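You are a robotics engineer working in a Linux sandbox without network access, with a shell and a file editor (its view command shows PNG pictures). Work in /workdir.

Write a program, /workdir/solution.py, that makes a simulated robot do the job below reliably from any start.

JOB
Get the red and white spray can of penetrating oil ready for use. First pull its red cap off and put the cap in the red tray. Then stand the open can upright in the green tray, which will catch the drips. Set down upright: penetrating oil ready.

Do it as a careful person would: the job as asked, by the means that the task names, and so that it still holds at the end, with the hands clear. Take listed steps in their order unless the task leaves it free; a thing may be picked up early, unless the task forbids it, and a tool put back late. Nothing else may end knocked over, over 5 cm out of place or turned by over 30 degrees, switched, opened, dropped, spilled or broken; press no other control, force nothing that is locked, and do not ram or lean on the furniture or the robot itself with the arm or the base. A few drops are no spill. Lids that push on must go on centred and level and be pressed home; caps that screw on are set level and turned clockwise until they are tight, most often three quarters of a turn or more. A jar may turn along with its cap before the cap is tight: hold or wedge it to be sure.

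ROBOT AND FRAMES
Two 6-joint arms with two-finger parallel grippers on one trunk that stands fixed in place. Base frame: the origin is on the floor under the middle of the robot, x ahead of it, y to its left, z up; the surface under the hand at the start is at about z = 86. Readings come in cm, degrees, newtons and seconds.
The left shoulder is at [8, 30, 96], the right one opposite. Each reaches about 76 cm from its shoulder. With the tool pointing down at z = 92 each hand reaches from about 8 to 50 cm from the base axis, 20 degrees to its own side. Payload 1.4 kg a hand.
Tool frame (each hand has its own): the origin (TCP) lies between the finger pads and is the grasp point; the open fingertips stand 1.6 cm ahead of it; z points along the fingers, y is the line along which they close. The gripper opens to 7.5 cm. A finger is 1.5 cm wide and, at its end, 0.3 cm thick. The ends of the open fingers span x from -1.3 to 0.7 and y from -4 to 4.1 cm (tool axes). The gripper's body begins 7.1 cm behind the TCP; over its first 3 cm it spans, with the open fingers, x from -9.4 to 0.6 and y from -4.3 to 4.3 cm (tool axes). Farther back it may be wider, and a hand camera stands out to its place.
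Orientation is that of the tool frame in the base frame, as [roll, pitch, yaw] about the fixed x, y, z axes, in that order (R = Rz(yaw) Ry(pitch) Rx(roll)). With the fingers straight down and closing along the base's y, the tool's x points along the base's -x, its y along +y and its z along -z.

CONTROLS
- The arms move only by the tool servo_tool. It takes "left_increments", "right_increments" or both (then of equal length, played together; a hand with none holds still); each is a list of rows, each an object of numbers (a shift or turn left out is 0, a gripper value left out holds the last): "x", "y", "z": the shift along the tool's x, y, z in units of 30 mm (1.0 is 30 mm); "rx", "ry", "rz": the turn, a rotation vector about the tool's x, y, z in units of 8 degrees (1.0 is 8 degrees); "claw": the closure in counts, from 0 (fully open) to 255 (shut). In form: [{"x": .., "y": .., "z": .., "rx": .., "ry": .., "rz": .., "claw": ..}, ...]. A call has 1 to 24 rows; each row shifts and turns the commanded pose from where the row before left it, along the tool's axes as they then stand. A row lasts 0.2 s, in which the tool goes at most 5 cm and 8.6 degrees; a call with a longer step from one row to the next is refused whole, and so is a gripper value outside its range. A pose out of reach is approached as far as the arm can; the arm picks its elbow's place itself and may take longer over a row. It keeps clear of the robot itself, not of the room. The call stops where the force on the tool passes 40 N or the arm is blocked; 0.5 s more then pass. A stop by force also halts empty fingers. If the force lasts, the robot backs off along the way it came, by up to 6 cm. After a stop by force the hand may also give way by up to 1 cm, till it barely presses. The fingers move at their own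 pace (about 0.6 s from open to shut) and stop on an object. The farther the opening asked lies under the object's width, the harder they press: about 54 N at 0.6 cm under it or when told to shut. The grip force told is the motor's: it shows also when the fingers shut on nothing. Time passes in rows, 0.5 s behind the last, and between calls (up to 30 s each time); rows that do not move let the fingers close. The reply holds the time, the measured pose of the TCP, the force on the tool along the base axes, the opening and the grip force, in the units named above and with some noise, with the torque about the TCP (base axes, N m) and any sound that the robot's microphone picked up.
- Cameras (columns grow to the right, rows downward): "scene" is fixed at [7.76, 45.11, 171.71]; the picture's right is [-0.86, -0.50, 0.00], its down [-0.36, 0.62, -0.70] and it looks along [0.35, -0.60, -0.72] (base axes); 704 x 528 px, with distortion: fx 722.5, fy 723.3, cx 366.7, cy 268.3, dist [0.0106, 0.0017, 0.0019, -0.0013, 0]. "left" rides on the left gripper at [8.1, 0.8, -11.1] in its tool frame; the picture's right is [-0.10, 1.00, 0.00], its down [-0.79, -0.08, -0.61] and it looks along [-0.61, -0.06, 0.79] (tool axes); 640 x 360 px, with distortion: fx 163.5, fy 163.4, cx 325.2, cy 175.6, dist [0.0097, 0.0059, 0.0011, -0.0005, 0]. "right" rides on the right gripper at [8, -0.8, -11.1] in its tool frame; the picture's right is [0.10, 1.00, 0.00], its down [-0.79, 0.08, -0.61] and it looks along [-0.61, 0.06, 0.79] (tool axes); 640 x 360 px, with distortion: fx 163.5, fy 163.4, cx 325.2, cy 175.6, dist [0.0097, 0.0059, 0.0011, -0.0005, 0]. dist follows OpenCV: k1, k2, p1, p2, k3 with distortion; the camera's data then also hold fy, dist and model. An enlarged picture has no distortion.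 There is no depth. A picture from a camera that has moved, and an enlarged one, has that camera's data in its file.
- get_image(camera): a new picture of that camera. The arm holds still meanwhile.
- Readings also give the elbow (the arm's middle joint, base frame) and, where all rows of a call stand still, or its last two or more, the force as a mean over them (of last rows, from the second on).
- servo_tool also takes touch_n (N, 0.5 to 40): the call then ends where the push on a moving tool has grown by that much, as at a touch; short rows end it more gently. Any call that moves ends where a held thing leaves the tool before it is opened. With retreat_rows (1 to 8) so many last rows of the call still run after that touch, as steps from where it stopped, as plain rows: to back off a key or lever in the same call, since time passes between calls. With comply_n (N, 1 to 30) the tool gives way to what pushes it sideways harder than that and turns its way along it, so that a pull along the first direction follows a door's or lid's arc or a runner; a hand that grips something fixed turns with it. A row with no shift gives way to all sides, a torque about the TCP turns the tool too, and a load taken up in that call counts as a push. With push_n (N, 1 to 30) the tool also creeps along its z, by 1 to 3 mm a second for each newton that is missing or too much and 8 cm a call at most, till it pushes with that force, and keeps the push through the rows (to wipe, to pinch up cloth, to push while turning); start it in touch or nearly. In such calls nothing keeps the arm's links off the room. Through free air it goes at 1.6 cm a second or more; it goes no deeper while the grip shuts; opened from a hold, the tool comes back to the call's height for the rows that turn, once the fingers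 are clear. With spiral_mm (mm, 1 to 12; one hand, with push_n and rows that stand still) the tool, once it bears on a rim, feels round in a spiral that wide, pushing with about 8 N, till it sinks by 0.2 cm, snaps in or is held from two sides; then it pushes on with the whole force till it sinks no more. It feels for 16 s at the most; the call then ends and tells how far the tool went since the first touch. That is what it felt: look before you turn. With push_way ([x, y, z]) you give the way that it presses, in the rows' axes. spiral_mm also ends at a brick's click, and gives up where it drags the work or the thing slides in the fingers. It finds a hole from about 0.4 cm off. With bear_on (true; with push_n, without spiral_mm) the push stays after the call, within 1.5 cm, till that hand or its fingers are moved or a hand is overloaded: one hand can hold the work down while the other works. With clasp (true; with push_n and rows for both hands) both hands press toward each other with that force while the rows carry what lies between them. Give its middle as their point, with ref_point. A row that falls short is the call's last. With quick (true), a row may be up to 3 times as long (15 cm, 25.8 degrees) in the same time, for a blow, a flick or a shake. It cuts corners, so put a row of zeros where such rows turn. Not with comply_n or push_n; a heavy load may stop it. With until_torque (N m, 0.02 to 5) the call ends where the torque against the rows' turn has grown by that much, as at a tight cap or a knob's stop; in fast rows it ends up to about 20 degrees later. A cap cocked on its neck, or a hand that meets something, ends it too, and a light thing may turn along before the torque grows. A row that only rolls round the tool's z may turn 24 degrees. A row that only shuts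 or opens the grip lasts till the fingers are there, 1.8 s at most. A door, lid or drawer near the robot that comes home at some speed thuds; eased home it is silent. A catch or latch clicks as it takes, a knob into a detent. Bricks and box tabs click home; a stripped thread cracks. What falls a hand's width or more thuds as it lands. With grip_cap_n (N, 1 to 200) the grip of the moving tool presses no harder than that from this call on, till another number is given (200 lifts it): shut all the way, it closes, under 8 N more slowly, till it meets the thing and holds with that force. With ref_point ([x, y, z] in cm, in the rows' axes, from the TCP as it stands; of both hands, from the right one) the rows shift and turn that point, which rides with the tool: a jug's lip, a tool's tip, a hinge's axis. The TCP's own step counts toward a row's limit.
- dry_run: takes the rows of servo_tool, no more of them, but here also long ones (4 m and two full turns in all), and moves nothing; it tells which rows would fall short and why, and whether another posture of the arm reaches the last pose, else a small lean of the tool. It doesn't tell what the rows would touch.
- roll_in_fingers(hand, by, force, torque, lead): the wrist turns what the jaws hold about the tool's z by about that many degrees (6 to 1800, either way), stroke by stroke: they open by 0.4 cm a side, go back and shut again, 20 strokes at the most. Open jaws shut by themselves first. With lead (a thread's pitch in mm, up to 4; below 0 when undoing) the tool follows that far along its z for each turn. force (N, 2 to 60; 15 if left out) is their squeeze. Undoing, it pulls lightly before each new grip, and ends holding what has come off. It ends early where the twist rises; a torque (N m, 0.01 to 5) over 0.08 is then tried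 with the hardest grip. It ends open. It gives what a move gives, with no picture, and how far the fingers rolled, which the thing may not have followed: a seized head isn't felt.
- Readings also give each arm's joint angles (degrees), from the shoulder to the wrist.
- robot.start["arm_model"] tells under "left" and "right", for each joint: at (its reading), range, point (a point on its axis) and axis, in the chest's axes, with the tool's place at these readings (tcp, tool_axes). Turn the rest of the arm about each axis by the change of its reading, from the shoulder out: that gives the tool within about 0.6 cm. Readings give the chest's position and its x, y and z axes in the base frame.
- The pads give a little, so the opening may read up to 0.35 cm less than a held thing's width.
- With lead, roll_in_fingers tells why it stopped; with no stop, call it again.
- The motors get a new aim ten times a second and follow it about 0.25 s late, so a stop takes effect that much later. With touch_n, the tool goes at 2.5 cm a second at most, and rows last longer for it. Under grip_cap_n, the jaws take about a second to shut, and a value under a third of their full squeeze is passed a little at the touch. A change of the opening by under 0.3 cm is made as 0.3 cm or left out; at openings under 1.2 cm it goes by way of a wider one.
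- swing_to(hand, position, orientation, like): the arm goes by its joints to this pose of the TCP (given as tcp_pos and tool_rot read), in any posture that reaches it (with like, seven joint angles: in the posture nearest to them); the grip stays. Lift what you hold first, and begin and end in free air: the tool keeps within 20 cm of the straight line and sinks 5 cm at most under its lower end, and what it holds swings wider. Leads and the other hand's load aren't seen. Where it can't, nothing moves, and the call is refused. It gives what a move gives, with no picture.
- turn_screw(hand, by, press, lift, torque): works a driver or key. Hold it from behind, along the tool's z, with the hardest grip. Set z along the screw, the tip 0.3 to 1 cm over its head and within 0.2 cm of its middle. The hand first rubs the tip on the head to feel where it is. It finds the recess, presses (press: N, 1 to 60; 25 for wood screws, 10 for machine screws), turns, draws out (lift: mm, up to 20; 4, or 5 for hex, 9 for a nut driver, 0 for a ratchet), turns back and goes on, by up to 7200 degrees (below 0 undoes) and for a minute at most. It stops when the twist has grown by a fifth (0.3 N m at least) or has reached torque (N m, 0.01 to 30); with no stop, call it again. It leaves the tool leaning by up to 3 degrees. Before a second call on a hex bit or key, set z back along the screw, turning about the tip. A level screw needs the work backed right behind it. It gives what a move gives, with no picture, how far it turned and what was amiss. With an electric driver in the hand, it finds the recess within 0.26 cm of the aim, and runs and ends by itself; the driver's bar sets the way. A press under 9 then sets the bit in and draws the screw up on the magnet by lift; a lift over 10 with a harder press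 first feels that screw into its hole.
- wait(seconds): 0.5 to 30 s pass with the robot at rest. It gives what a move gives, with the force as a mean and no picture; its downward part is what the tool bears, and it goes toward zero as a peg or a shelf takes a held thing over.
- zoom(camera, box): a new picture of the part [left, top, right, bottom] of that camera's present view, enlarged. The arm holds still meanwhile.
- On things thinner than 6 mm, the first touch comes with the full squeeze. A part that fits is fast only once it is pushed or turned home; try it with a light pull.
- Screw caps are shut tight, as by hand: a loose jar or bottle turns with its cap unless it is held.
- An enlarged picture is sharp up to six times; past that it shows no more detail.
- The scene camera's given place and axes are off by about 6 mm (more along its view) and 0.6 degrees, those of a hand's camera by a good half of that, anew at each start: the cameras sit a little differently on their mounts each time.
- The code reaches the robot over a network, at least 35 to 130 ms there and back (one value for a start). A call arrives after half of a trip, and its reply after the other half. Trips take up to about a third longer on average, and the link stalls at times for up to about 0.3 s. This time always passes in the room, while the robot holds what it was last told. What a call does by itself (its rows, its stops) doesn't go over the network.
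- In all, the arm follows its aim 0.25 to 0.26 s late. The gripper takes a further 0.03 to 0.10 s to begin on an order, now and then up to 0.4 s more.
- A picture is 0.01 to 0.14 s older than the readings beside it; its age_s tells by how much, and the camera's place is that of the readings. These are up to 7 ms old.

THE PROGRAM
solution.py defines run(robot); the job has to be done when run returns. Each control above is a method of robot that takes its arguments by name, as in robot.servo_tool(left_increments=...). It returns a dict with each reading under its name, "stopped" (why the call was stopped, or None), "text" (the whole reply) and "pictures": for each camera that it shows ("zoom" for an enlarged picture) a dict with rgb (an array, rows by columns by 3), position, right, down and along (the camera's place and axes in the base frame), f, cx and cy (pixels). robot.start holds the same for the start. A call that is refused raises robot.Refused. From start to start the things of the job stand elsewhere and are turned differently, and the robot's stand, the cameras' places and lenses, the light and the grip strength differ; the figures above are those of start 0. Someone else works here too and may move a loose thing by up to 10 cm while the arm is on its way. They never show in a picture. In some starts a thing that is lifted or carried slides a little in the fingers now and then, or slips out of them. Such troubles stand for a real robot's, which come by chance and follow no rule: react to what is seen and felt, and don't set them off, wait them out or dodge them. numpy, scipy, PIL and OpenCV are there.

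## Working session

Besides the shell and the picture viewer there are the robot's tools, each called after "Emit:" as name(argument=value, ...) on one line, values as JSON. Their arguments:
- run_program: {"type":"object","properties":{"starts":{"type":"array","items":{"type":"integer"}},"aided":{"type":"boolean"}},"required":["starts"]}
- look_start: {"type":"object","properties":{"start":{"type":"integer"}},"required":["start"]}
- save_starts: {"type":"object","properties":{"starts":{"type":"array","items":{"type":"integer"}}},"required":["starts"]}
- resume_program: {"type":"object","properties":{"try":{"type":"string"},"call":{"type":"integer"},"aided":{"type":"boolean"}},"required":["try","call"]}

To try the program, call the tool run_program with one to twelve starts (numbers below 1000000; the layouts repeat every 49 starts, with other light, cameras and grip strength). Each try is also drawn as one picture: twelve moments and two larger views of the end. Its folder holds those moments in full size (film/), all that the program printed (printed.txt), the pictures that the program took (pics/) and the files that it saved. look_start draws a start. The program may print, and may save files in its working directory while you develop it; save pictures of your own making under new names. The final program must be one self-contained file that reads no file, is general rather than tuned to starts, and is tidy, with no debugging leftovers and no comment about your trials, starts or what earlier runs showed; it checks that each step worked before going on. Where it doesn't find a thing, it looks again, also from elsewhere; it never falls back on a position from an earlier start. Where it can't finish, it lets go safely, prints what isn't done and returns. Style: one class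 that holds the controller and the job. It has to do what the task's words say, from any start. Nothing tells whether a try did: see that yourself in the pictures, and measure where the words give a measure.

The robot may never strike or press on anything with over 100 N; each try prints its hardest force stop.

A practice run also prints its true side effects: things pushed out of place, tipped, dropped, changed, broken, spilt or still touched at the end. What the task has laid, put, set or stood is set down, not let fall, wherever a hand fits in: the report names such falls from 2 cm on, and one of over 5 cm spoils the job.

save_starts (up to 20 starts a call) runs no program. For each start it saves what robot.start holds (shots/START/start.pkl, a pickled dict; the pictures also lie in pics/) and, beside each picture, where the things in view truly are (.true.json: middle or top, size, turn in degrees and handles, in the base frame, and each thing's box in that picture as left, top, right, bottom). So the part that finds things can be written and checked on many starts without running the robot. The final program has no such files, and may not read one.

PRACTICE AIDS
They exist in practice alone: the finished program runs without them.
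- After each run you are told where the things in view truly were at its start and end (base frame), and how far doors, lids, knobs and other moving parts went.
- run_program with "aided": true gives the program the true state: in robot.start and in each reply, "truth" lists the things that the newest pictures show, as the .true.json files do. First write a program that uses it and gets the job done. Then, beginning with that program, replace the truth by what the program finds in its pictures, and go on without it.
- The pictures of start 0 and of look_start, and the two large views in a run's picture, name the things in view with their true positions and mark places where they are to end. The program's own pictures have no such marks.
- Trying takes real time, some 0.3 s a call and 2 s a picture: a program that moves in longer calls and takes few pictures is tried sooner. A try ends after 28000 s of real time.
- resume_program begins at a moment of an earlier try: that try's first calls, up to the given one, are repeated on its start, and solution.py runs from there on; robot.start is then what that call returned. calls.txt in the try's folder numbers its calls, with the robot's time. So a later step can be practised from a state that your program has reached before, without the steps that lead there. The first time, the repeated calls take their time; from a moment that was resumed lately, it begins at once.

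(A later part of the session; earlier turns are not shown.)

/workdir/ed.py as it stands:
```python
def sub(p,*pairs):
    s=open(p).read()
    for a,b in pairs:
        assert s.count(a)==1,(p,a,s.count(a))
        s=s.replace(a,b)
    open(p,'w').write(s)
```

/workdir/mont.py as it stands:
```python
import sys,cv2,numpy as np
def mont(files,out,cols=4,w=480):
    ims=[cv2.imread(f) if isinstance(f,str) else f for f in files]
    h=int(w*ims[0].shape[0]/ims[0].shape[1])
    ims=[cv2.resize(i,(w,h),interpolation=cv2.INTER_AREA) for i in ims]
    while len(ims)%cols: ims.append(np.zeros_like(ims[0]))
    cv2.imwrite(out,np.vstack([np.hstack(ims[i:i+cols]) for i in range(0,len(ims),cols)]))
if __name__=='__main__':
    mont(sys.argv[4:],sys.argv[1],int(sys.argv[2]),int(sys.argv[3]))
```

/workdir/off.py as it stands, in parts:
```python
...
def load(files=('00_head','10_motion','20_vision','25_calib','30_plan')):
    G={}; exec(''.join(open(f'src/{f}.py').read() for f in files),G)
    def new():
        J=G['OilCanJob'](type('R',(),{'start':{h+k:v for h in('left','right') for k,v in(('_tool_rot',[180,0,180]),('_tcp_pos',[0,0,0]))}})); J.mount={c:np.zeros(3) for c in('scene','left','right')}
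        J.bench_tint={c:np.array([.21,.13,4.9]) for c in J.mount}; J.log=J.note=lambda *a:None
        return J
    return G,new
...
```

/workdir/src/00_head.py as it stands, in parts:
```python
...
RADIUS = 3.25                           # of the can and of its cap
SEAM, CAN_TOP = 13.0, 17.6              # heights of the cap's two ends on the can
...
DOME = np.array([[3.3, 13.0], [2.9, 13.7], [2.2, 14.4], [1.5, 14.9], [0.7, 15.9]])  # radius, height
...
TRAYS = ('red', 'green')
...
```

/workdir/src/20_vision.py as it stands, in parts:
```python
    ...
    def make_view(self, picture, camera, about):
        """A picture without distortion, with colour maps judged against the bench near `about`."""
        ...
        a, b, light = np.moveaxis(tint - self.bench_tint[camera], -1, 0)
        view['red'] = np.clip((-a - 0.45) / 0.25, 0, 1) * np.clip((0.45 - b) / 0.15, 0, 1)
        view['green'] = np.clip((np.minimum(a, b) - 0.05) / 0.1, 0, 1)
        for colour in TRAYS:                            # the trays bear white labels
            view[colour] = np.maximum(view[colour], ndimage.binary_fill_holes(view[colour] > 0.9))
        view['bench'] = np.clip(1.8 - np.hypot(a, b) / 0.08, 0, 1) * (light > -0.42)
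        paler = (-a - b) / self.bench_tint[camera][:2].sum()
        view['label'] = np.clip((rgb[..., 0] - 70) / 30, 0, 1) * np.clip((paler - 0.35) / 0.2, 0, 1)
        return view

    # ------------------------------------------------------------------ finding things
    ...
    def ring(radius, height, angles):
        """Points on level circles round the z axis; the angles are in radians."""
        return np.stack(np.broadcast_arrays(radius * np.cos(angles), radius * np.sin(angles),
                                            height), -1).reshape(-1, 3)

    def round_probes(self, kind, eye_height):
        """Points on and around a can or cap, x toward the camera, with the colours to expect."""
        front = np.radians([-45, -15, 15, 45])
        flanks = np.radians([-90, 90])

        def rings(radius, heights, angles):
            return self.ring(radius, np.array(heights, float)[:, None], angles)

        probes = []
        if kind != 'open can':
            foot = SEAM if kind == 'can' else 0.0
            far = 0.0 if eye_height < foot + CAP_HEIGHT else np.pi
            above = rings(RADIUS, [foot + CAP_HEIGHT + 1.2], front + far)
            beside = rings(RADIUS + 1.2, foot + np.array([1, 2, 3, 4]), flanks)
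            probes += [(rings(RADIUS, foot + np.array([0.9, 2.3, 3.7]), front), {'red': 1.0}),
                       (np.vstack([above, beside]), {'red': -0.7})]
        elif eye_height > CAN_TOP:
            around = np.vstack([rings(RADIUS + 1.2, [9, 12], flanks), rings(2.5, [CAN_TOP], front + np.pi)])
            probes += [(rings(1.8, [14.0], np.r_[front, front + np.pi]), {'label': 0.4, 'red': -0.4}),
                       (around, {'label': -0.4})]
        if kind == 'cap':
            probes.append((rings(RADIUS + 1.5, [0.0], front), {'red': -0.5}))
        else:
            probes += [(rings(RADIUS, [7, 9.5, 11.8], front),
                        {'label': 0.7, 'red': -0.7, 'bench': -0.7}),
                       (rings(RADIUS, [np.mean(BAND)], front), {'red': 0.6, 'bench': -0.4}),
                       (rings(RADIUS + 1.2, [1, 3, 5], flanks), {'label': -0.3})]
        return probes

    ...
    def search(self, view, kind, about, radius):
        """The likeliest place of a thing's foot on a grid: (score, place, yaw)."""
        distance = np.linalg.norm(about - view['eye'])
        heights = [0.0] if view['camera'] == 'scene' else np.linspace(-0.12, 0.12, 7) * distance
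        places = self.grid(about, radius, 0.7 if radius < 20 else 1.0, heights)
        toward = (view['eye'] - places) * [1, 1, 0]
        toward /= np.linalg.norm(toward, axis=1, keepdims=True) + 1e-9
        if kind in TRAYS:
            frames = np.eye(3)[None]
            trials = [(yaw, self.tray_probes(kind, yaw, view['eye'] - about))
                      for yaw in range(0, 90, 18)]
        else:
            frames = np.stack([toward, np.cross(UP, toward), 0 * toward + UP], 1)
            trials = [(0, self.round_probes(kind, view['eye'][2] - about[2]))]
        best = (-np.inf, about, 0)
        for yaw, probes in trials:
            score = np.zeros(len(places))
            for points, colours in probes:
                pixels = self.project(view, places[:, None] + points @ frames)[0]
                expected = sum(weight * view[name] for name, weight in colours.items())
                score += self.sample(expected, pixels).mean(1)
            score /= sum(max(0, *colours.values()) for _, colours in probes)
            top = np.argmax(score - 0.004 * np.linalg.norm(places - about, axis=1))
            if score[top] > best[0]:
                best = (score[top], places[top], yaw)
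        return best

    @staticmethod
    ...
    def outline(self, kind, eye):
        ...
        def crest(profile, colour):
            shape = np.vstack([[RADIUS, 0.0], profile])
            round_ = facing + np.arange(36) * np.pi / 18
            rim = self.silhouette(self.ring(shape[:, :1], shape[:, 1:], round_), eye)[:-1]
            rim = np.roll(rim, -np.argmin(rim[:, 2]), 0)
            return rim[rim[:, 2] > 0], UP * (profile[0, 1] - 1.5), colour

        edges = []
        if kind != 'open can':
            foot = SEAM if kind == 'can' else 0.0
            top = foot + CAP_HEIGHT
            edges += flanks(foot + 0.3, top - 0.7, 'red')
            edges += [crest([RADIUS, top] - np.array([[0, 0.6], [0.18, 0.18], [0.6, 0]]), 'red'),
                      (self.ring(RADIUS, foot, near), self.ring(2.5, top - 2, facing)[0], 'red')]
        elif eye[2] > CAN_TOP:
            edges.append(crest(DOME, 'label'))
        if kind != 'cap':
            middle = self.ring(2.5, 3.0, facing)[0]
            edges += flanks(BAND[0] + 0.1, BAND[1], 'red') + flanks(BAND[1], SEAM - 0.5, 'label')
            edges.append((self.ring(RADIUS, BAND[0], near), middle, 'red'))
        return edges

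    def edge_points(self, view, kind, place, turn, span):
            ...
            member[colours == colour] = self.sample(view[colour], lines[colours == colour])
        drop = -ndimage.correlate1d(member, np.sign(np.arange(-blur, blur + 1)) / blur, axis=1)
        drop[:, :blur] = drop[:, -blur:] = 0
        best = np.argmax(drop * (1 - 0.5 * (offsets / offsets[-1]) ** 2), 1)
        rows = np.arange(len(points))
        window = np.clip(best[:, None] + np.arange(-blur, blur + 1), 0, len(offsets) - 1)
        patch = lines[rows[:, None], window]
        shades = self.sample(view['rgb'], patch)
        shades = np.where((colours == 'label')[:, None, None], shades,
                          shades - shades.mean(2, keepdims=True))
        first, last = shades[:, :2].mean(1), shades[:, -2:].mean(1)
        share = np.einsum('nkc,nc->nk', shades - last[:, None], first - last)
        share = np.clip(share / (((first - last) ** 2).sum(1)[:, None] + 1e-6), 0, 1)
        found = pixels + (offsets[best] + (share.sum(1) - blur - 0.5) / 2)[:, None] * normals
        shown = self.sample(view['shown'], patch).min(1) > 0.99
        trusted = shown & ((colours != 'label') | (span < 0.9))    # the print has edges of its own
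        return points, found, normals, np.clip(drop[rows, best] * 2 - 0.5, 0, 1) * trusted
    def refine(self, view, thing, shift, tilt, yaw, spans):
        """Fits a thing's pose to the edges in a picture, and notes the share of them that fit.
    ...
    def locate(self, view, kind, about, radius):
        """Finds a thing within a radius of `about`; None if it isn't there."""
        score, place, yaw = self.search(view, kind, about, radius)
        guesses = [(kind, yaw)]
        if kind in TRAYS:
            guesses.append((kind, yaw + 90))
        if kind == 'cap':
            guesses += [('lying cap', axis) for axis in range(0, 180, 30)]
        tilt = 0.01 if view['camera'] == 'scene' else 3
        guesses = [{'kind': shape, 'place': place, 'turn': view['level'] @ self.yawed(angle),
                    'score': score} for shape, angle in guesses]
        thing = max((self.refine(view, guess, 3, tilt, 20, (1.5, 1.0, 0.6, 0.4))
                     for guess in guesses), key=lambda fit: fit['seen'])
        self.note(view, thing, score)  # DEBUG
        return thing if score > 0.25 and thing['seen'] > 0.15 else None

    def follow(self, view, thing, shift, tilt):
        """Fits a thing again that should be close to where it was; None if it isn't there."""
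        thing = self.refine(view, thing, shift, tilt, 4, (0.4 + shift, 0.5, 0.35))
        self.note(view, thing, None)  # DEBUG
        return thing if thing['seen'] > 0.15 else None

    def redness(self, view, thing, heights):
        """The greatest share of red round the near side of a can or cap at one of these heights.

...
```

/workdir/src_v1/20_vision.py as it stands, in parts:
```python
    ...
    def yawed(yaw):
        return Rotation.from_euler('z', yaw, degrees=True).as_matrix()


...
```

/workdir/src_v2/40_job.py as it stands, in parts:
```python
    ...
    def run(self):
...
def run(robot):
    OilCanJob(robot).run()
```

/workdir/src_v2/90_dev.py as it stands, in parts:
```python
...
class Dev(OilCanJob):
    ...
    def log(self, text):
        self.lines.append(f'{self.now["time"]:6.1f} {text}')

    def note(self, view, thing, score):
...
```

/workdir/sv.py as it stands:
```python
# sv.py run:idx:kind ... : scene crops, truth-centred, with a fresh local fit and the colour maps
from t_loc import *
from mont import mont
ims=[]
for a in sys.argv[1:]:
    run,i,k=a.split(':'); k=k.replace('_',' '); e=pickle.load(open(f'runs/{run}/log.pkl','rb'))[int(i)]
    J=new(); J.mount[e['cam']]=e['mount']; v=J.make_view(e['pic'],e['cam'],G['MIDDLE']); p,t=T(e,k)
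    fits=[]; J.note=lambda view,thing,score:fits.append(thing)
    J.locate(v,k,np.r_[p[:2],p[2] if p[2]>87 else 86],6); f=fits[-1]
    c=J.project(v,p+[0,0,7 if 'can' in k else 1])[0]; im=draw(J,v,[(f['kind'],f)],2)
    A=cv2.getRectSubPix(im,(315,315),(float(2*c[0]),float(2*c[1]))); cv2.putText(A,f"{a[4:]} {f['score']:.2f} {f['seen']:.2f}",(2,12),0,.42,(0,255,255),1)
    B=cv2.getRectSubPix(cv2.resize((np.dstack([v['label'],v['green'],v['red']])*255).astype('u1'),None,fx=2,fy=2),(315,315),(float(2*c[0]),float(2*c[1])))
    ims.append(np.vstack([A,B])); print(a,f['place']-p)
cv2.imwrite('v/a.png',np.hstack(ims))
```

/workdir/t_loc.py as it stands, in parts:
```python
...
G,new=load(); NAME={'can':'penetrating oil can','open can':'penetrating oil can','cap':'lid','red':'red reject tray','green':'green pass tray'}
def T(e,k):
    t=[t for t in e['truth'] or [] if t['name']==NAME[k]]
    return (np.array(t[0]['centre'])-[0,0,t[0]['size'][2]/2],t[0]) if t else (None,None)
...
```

View /workdir/v/a.png

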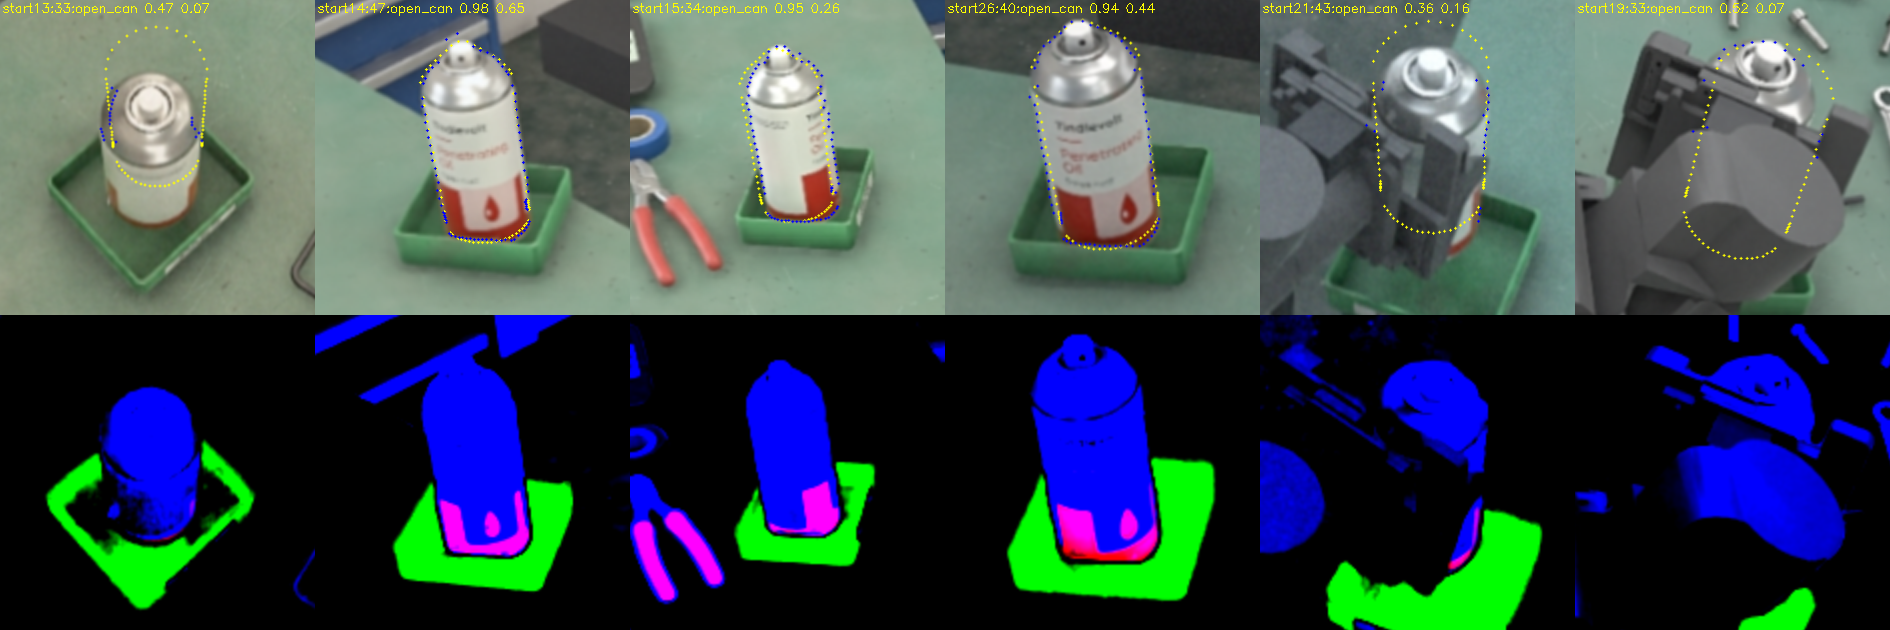

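```bash
cd /workdir && python - <<'E'
from ed import sub
sub('src/20_vision.py',('''            around = np.vstack([rings(RADIUS + 1.2, [9, 12], flanks), rings(2.5, [CAN_TOP], front + np.pi)])
            probes += [(rings(1.8, [14.0], np.r_[front, front + np.pi]), {'label': 0.4, 'red': -0.4}),
                       (around, {'label': -0.4})]
''','''            dome = self.ring(2.3, 13.8, np.arange(8) * np.pi / 4)
            around = np.vstack([rings(RADIUS + 1.2, [11, 13], flanks), rings(RADIUS, [16.5], front + np.pi)])
            probes += [(dome, {'label': 0.9, 'red': -0.5, 'bench': -0.9}), (around, {'label': -0.7})]
'''),
('''        """The likeliest place of a thing's foot on a grid: (score, place, yaw)."""
''','''        """Yields the three likeliest places of a thing's foot on a grid, as (score, place, yaw)."""
'''),
('''        best = (-np.inf, about, 0)
        for yaw, probes in trials:
            score = np.zeros(len(places))
            for points, colours in probes:
''','''        scores = np.zeros((len(trials), len(places)))
        for score, (_, probes) in zip(scores, trials):
            for points, colours in probes:
'''),
('''            top = np.argmax(score - 0.004 * np.linalg.norm(places - about, axis=1))
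            if score[top] > best[0]:
                best = (score[top], places[top], yaw)
        return best
''','''        merit = scores - 0.3 * np.linalg.norm(places - about, axis=1) / radius
        for _ in range(3):
            trial, top = np.unravel_index(np.argmax(merit), merit.shape)
            yield scores[trial, top], places[top], trials[trial][0]
            merit[:, np.linalg.norm(places - places[top], axis=1) < 2.0] = -np.inf
'''),
('''        score, place, yaw = self.search(view, kind, about, radius)
        guesses = [(kind, yaw)]
        if kind in TRAYS:
            guesses.append((kind, yaw + 90))
        if kind == 'cap':
            guesses += [('lying cap', axis) for axis in range(0, 180, 30)]
        tilt = 0.01 if view['camera'] == 'scene' else 3
        guesses = [{'kind': shape, 'place': place, 'turn': view['level'] @ self.yawed(angle),
                    'score': score} for shape, angle in guesses]
        thing = max((self.refine(view, guess, 3, tilt, 20, (1.5, 1.0, 0.6, 0.4))
                     for guess in guesses), key=lambda fit: fit['seen'])
        self.note(view, thing, score)  # DEBUG
        return thing if score > 0.25 and thing['seen'] > 0.15 else None
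''','''        tilt = 0.01 if view['camera'] == 'scene' else 3
        fits = []
        for score, place, yaw in self.search(view, kind, about, radius):
            guesses = [(kind, yaw)]
            if kind in TRAYS:
                guesses.append((kind, yaw + 90))
            if kind == 'cap':
                guesses += [('lying cap', axis) for axis in range(0, 180, 30)]
            for shape, angle in guesses:
                guess = {'kind': shape, 'place': place, 'turn': view['level'] @ self.yawed(angle)}
                fit = self.refine(view, guess, 3, tilt, 20, (1.5, 1.0, 0.6, 0.4))
                fits.append(dict(fit, score=score, sure=score + fit['seen']))
        thing = max(fits, key=lambda fit: fit['sure'] - 0.3 * np.linalg.norm(fit['place'] - about) / radius)
        self.note(view, thing, thing['score'])  # DEBUG
        return thing if thing['score'] > 0.25 and thing['seen'] > 0.15 else None
'''),
('''            edges.append(crest(DOME, 'label'))''','''            edges.append(crest(DOME, 'metal'))'''),
('''        return view
''','''        view['metal'] = view['label']
        return view
'''),
('''        shades = np.where((colours == 'label')[:, None, None], shades,''','''        shades = np.where(np.isin(colours, ('label', 'metal'))[:, None, None], shades,'''),
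)
E
cat > t_hl.py <<'E'
# first looks of the hand cameras
from t_loc import *
def hand(run):
    L=pickle.load(open(run+'/log.pkl','rb')); out=[]; rng=np.random.default_rng(0)
    for i,e in enumerate(L):
        if e['cam']=='scene' or e['read'][e['cam']+'_tcp_pos'][0]<30: continue
        for k,f0 in e['fits']:
            if f0['score'] is None: continue
            k='cap' if k=='lying cap' else k; p,t=T(e,k)
            if p is None or p[2]>86.5: continue
            J=new(); J.mount[e['cam']]=e['mount']; v=J.make_view(e['pic'],e['cam'],e['about'])
            f=J.locate(v,k,np.r_[p[:2]+rng.normal(0,.7,2),86],14)
            out.append((run[5:],i,e['cam']+' '+k,None,0,0,0) if f is None else (run[5:],i,e['cam']+' '+k,np.linalg.norm((f['place']-p)[:2]),f['score'],f['seen'],f0['seen']))
    return out
if __name__=='__main__':
    runs=sorted(sum((glob.glob(f'runs/{a}*') for a in sys.argv[1:]),[]))
    res=sum(Pool(2).map(hand,runs),[])
    for k in sorted({x[2] for x in res}):
        r=[x for x in res if x[2]==k]; g=np.array([x[3:] for x in r if x[3] is not None and x[3]<2.5])
        if len(g): print(k,len(r),'good',len(g),'err50/90',np.percentile(g[:,0],[50,90]),'score',np.percentile(g[:,1],[0,5]),'seen',np.percentile(g[:,2],[0,5,50]),'old',np.percentile(g[:,3],[0,5,50]))
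        print('    ',' '.join(f'{x[0]}:{x[1]}({x[3] if x[3] is None else round(x[3],1)},{x[4]:.2f},{x[5]:.2f})' for x in r if x[3] is None or x[3]>=2.5))
E
time python t_loc.py 016 017 018 019 | cut -c1-700; python t_hl.py 015 016 017 018 019 | cut -c1-700
```

```text
can parked 31 good 31 err50/90 [0.   0.06] score min/5% [0.49 0.79] seen [0.39 0.72 0.89] sum [0.88 1.58]
     
can glance 87 good 84 err50/90 [0.05 0.2 ] score min/5% [0.28 0.47] seen [0.21 0.4  0.82] sum [0.49 0.89]
     017_start12:18(None,0.00,0.00) 019_start19:16(None,0.00,0.00) 019_start21:27(None,0.00,0.00)
open can parked 40 good 37 err50/90 [0.38 0.63] score min/5% [0.54 0.55] seen [0.15 0.18 0.54] sum [0.7  0.73]
     019_start13:78(None,0.00,0.00) 019_start15:34(1.5,0.97,0.68) 019_start26:40(1.5,0.86,0.45)
open can glance 91 good 76 err50/90 [0.21 0.7 ] score min/5% [0.28 0.37] seen [0.16 0.27 0.53] sum [0.44 0.65]
     016_start22:23(5.2,0.39,0.20) 017_start12:26(None,0.00,0.00) 017_start12:29(None,0.00,0.00) 017_start5:24(None,0.00,0.00) 019_start13:36(1.4,0.50,0.20) 019_start13:41(1.4,0.52,0.18) 019_start13:46(1.5,0.52,0.18) 019_start13:51(1.4,0.51,0.21) 019_start13:56(1.5,0.49,0.20) 019_start13:61(1.5,0.55,0.18) 019_start13:66(1.5,0.50,0.18) 019_start13:71(1.5,0.51,0.17) 019_start13:76(1.8,0.52,0.21) 019_start19:24(None,0.00,0.00) 019_start19:27(None,0.00,0.00)
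red parked 66 good 65 err50/90 [0.25 0.41] score min/5% [0.83 0.91] seen [0.47 0.51 0.91] sum [1.29 1.42]
     019_start17:66(6.1,0.38,0.19)
green parked 69 good 67 err50/90 [0.34 0.48] score min/5% [0.3  0.32] seen [0.5  0.6  0.76] sum [0.9  0.94]
     019_start15:2(1.4,0.95,0.80) 019_start15:34(1.6,0.54,0.59)
green glance 177 good 156 err50/90 [0.29 0.63] score min/5% [0.26 0.32] seen [0.23 0.34 0.79] sum [0.49 0.78]
     016_start22:10(None,0.00,0.00) 017_start14:10(None,0.00,0.00) 017_start14:20(None,0.00,0.00) 017_start2:28(None,0.00,0.00) 017_start2:36(None,0.00,0.00) 017_start2:39(None,0.00,0.00) 017_start5:10(None,0.00,0.00) 017_start5:24(None,0.00,0.00) 017_start5:37(None,0.00,0.00) 018_start14:10(None,0.00,0.00) 018_start14:20(None,0.00,0.00) 019_start15:3(1.5,0.86,0.63) 019_start15:10(1.3,0.70,0.53) 019_start15:15(1.5,0.96,0.63) 019_start15:23(1.3,0.96,0.72) 019_start15:26(1.3,0.96,0.72) 019_start15:33(1.4,0.81,0.61) 019_start19:33(None,0.00,0.00) 019_start21:21(None,0.00,0.00) 019_start23:11(None,0.00,0.00) 019_start23:39(None,0.00,0.00)
left can 24 good 24 err50/90 [0.73 1.8 ] score [0.8  0.83] seen [0.39 0.6  0.9 ] old [0.45 0.59 0.9 ]
     
left cap 8 good 8 err50/90 [0.58 0.65] score [0.69 0.69] seen [0.45 0.49 0.59] old [0.31 0.31 0.34]
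     
left red 22 good 22 err50/90 [0.7  1.06] score [0.66 0.73] seen [0.48 0.59 0.75] old [0.25 0.4  0.76]
     
right can 38 good 38 err50/90 [0.78 1.14] score [0.68 0.69] seen [0.34 0.34 0.77] old [0.19 0.2  0.76]
     
right open can 19 good 19 err50/90 [0.92 1.39] score [0.58 0.58] seen [0.15 0.17 0.41] old [0.23 0.29 0.39]
     
real	0m27.678s
user	0m51.794s
sys	0m1.125s
```

```bash
cd /workdir && python sv.py 019_start13:33:open_can 019_start13:78:open_can 019_start15:34:open_can 019_start26:40:open_can 019_start27:35:open_can 019_start15:2:green; python - <<'E'
import pickle
for x in pickle.load(open('/workdir/v/res.pkl','rb')):
    if x[2]=='open can' and x[3]: print(x[0],x[1],x[4] and round(x[4],1),round(x[5],2),round(x[6],2),end=' | ')
E
```

```text
019_start13:33:open_can [-0.41  0.01 -0.4 ]
019_start13:78:open_can [-0.57 -0.15 -0.4 ]
019_start15:34:open_can [-0.97 -2.49 -0.4 ]
019_start26:40:open_can [-1.98 -1.28 -0.4 ]
016_start22 2 0.0 0.61 0.59 | 016_start22 34 0.5 0.89 0.69 | 017_start11 36 0.4 0.87 0.83 | 017_start12 35 0.3 0.85 0.44 | 017_start14 35 0.1 0.63 0.54 | 017_start14 39 0.1 0.63 0.54 | 017_start14 43 0.1 0.63 0.54 | 017_start14 51 0.2 0.65 0.52 | 017_start14 75 0.2 0.59 0.56 | 017_start14 84 0.1 0.97 0.78 | 017_start2 2 0.0 0.61 0.56 | 017_start2 47 0.5 0.85 0.74 | 017_start3 54 0.3 0.78 0.51 | 017_start33 35 1.3 0.96 0.68 | 017_start5 29 0.1 0.91 0.78 | 017_start5 43 0.8 0.89 0.64 | 017_start9 45 0.5 0.93 0.73 | 018_start14 47 1.1 0.87 0.61 | 019_start13 33 0.3 0.57 0.15 | 019_start13 38 0.3 0.59 0.18 | 019_start13 43 0.5 0.55 0.27 | 019_start13 48 0.4 0.56 0.22 | 019_start13 53 0.5 0.58 0.27 | 019_start13 58 0.5 0.54 0.26 | 019_start13 63 0.4 0.55 0.18 | 019_start13 68 0.5 0.55 0.26 | 019_start13 73 0.4 0.54 0.15 | 019_start13 78 None 0 0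 | 019_start15 34 1.5 0.97 0.68 | 019_start16 45 0.2 0.91 0.52 | 019_start17 37 0.0 0.96 0.8 | 019_start17 66 0.0 0.96 0.81 | 019_start19 34 0.6 0.87 0.6 | 019_start20 44 0.4 0.78 0.7 | 019_start21 46 0.2 0.82 0.52 | 019_start23 48 0.5 0.83 0.68 | 019_start24 34 0.6 1.0 0.72 | 019_start25 36 0.6 0.89 0.53 | 019_start26 40 1.5 0.86 0.45 | 019_start27 33 0.3 0.74 0.4 | Traceback (most recent call last):
  File "/workdir/sv.py", line 6, in <module>
    run,i,k=a.split(':'); k=k.replace('_',' '); e=pickle.load(open(f'runs/{run}/log.pkl','rb'))[int(i)]
                                                  ~~~~~~~~~~~~~~~~~~~~~~~~~~~~~~~~~~~~~~~~~~~~~^^^^^^^^
IndexError: list index out of range
```

View /workdir/v/a.png

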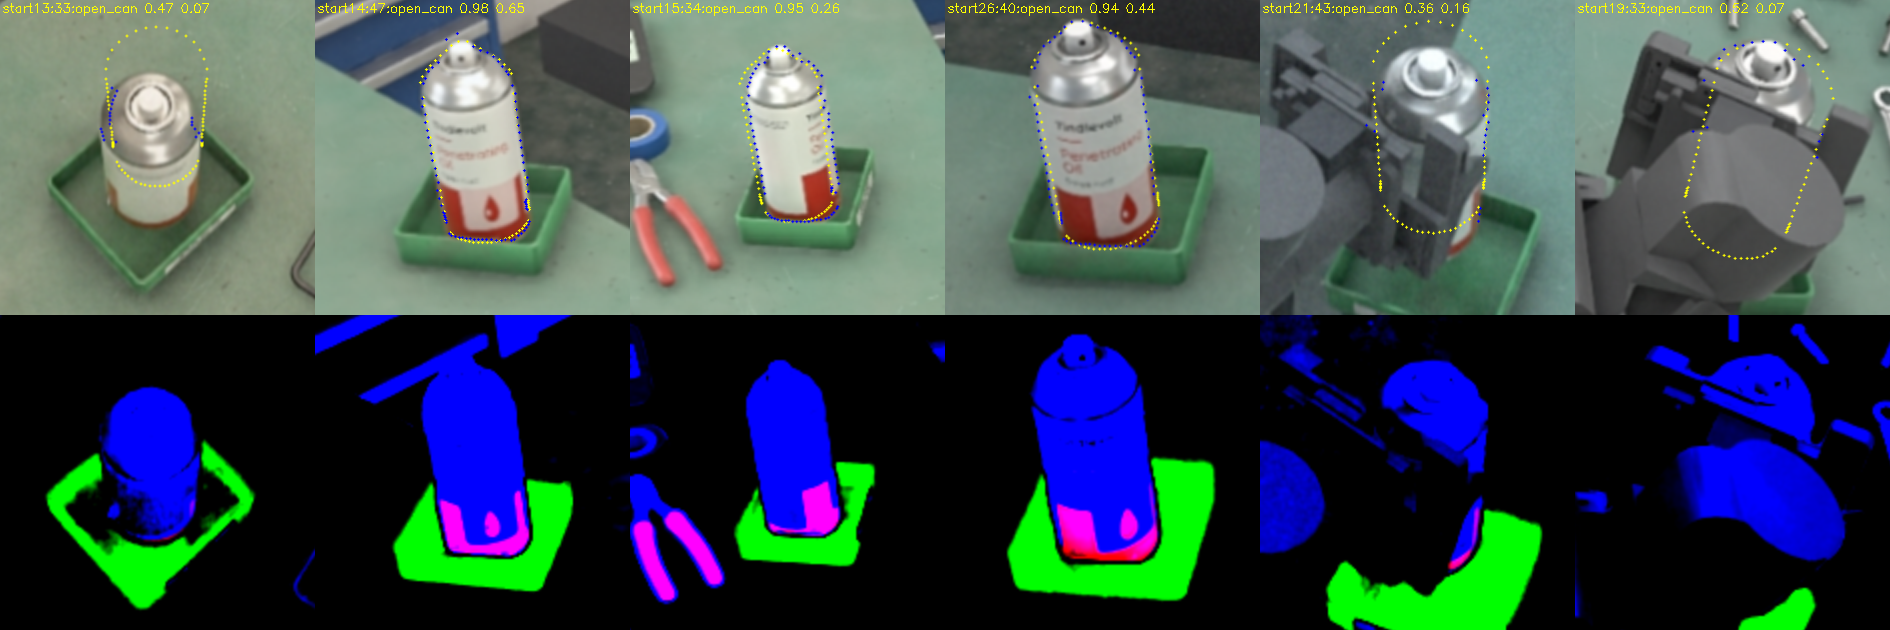

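```bash
cd /workdir && ls && wc -l src/*.py && cat build.sh && cat src/00_head.py src/10_motion.py
```

```text
build.sh
colstat.py
ed.py
exp_base.py
fm.py
fv.py
geo.py
kin.py
lv.py
mont.py
off.py
pics
runs
shots
sm.py
solution.py
src
src_v1
src_v2
start0
sv.py
t_acc.py
t_capin.py
t_f0.py
t_f1.py
t_hand.py
t_hl.py
t_loc.py
t_plan.py
t_rel.py
t_scene.py
t_stripe.py
t_unwrap.py
tab.py
v
   57 src/00_head.py
  129 src/10_motion.py
  305 src/20_vision.py
   26 src/25_calib.py
  106 src/30_plan.py
  388 src/40_job.py
   73 src/90_dev.py
 1084 total
#!/bin/bash
cd /workdir
if [ "$1" = final ]; then cat src/[0-8]*.py | grep -v '# DEBUG' > solution.py; else cat src/[0-9]*.py > solution.py; fi
python -c "import solution" && wc -l solution.py
"""Uncap the spray can, put the cap in the red tray and stand the can in the green tray.

The right hand holds the can down on the bench while the left hand, coming from the opposite
side, pulls the cap off. Things are found by fitting their outlines to the pictures: roughly in
the scene camera, then finely in a hand camera. After any setback the hands set down what they
hold, and the job goes on from what the pictures then show.

Lengths are in cm, angles in degrees. A thing is a dict of its kind, the place of its foot and
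its turn; a heading is the direction, seen from above, in which a hand's fingers point.
"""
import re

import cv2
import numpy as np
from scipy import ndimage
from scipy.spatial.transform import Rotation

BENCH = 86.0                            # height of the bench top
MIDDLE = np.array([54.0, 0.0, BENCH])   # of the area that the arms can work in
RADIUS = 3.25                           # of the can and of its cap
SEAM, CAN_TOP = 13.0, 17.6              # heights of the cap's two ends on the can
CAP_HEIGHT = CAN_TOP - SEAM
DOME = np.array([[3.3, 13.0], [2.9, 13.7], [2.2, 14.4], [1.5, 14.9], [0.7, 15.9]])  # radius, height
BAND = (0.35, 1.5)                      # heights of the red band round the can's foot
TRAY = np.array([5.5, 5.0])             # half length and half width of a tray
TRAY_RIM, TRAY_FLOOR = 3.0, 0.4
HOVER = TRAY_RIM + 1.7                  # height at which a load is carried

FINGER_END = np.array([[0.47, 3.83, 1.55], [0.47, 4.03, 1.55], [0.5, 4.38, -0.5],
                       [0.5, 3.78, -0.5], [-2.5, 3.78, -0.2], [-0.4, 3.78, 1.55]])  # tool axes
CAMERA_CORNER = np.array([8.8, 0.0, -12.3])     # the lowest point of a level hand, in tool axes
CAN_GRIPS = ((9.0, 8.3), (16.0, 9.0))   # pitch of the hand, height of the grip on the can
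CAP_GRIP = 2.9                          # height of the grip on the cap
SHORT = 0.5                             # a grip stays short of the axis, to leave the other hand room
LIGHT, MEDIUM, FIRM = 18, 35, 200       # limits of the grip force, in newtons
ATTEMPTS = 10

UP = np.array([0.0, 0.0, 1.0])
SIDE = {'left': 1, 'right': -1}
TRAYS = ('red', 'green')


class OilCanJob:
    def __init__(self, robot):
        self.robot = robot
        self.now = robot.start                          # the newest readings
        self.aim = dict.fromkeys(SIDE)                  # where each hand would be without a load
        self.held = dict.fromkeys(SIDE)                 # the held thing, in tool axes
        self.upright = dict.fromkeys(SIDE, UP)          # the true vertical, in a hand's readings
        self.skew = dict.fromkeys(SIDE)                 # a hand's readings less the scene camera's
        self.mount = {camera: np.zeros(3) for camera in ('scene', *SIDE)}
        self.bench_tint = {camera: np.array([0.21, 0.13, 4.9]) for camera in self.mount}
        self.known = {}                                 # each thing as it was last seen
        self.inside_edge = self.clutter = None          # maps of the bench
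        self.empty_tray = None                          # the shading in the red tray without the cap
        self.capped, self.cap_stowed, self.can_stood = True, False, False

    # ------------------------------------------------------------------ motion

    @staticmethod
    def yawed(yaw):
        return Rotation.from_euler('z', yaw, degrees=True).as_matrix()

    @staticmethod
    def forward(heading):
        heading = np.radians(heading)
        return np.stack([np.cos(heading), np.sin(heading), np.zeros_like(heading)], -1)

    def tool_axes(self, heading, pitch):
        """The tool's axes, as columns, with the fingers pointing this way and closing level."""
        pitch = np.radians(pitch)[..., None]
        z = self.forward(heading) * np.cos(pitch) - UP * np.sin(pitch)
        y = np.broadcast_to(self.forward(np.add(heading, 90)), z.shape)
        return np.stack([np.cross(y, z), y, z], -1)

    def pose(self, hand):
        turn = Rotation.from_euler('xyz', self.now[hand + '_tool_rot'], degrees=True)
        return np.array(self.now[hand + '_tcp_pos']), turn.as_matrix()

    def heading(self, hand):
        across = self.pose(hand)[1][:, 1]
        return np.degrees(np.arctan2(-across[0], across[1]))

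    def level(self, hand, heading):
        """The tilt that upright things have in this hand's readings, which are some degrees off."""
        vertical = self.yawed(heading) @ self.upright[hand]
        return Rotation.align_vectors([vertical], [UP])[0].as_matrix()

    def send(self, hand, rows, **options):
        self.now = self.robot.servo_tool(**{hand + '_increments': rows}, **options)

    def steer(self, hand, position, tool, speed):
        """Eases the commanded pose along a straight line. False if the robot stopped the hand."""
        start, axes = self.aim[hand]
        way, turn = position - start, Rotation.from_matrix(axes.T @ tool).as_rotvec(degrees=True)
        count = max(np.linalg.norm(way) / speed / 0.2, np.linalg.norm(turn) / 5, 2)
        share = np.linspace(0, 1, int(np.ceil(count)) + 1)
        share = np.r_[share - 0.1 * np.sin(2 * np.pi * share), 1.0]
        frames = axes @ Rotation.from_rotvec(np.outer(share, turn), degrees=True).as_matrix()
        rows = [dict(zip(('x', 'y', 'z', 'rx', 'ry', 'rz'),
                         (np.r_[way @ frame / 3, turn / 8] * step).tolist()))
                for frame, step in zip(frames, np.diff(share))]
        self.aim[hand] = position, tool
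        for first in range(0, len(rows), 24):
            self.send(hand, rows[first:first + 24])
            if self.now['stopped']:
                self.aim[hand] = self.pose(hand)
                return False
            fell_short = re.search(r'out of reach\D*(\d+)', self.now['text'])
            if fell_short:
                last = min(first + int(fell_short[1]) - 1, len(rows))
                self.aim[hand] = start + way * share[last], frames[last]
                break
        return True

    def move(self, hand, position, tool=None, speed=14.0):
        """Takes the step from the measured pose to this one, and so makes up for the arm's sag."""
        here, axes = self.pose(hand)
        if not self.held[hand]:
            self.aim[hand] = here, axes
        aim, aim_axes = self.aim[hand]
        turn = np.eye(3) if tool is None else tool @ axes.T
        return self.steer(hand, aim + position - here, turn @ aim_axes, speed)

    def go(self, hand, position, tool=None, within=1.5, speed=14.0):
        """Moves through free air until the tool is there, or as near as it gets."""
        for _ in range(3):
            if not self.move(hand, position, tool, speed):
                return
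            if np.linalg.norm(self.pose(hand)[0] - position) < within:
                return

    def travel(self, hand, position, tool):
        """Goes to a pose, over the top of the can if that stands in the way."""
        start, axes = self.pose(hand)
        swept = [start, position, start + axes @ CAMERA_CORNER, position + tool @ CAMERA_CORNER]
        swept = cv2.convexHull(np.float32(swept)[:, :2].copy())
        if cv2.pointPolygonTest(swept, self.known['can']['place'][:2].tolist(), True) > -8.5:
            self.log('travel over')  # DEBUG
            for place, turn in ((start, axes), (position, tool)):
                self.go(hand, np.r_[place[:2], BENCH + CAN_TOP + 6], turn)
        self.go(hand, position, tool)

    def strain(self, hand, pose, rise):
        """Draws a hand that holds something fast up or down, and keeps its pose in all else."""
        self.move(hand, np.r_[pose[0][:2], self.pose(hand)[0][2] + rise], pose[1], speed=3)

    def relax(self, hand):
        """Takes the strain out of an arm whose load rests on something."""
        self.steer(hand, *self.pose(hand), speed=5)

    def sink(self, hand, position, tool):
        """Lowers the hand at this place until its load stands and bears its own weight."""
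        for _ in range(20):
            height = self.pose(hand)[0][2]
            self.strain(hand, (position, tool), -1.2)
            reached = self.pose(hand)[0][2]
            if reached > height - 0.35 and self.aim[hand][0][2] < reached - 1.1:
                break
        self.relax(hand)

    def shut_hand(self, hand, force):
        self.send(hand, [{'claw': 255}] + [{'x': 0.0}] * 5, grip_cap_n=force)
        return self.gripping(hand)

    def gripping(self, hand):
        """Whether the fingers are shut on the can, or on the cap, which gives a little."""
        return (5.9 if hand == 'right' else 4.5) < self.now[hand + '_finger_gap'] < 7.1

    def withdraw(self, hand):
        """Opens the fingers, and draws them up and back from what they held."""
        if self.held[hand]:
            self.relax(hand)
        self.held[hand] = None
        self.send(hand, [{'claw': 0}, {'x': 0.0}, {'x': 0.0}])
        position, tool = self.pose(hand)
        heading, pitch = self.heading(hand), np.degrees(np.arcsin(-tool[2, 2]))
        for back, up in ((0.5, 2.2), (3.5, 3.2)):
            self.go(hand, position - back * self.forward(heading) + up * UP, tool, 1.0, speed=4)
        self.go(hand, position - 10 * self.forward(heading) + 6.5 * UP,
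                self.tool_axes(heading, max(pitch, 25)))

    def park(self, hand):
        route = self.travel if self.known else self.go
        route(hand, np.array([26.0, 32.0 * SIDE[hand], 104.0]), self.tool_axes(0.0, 45.0))
```

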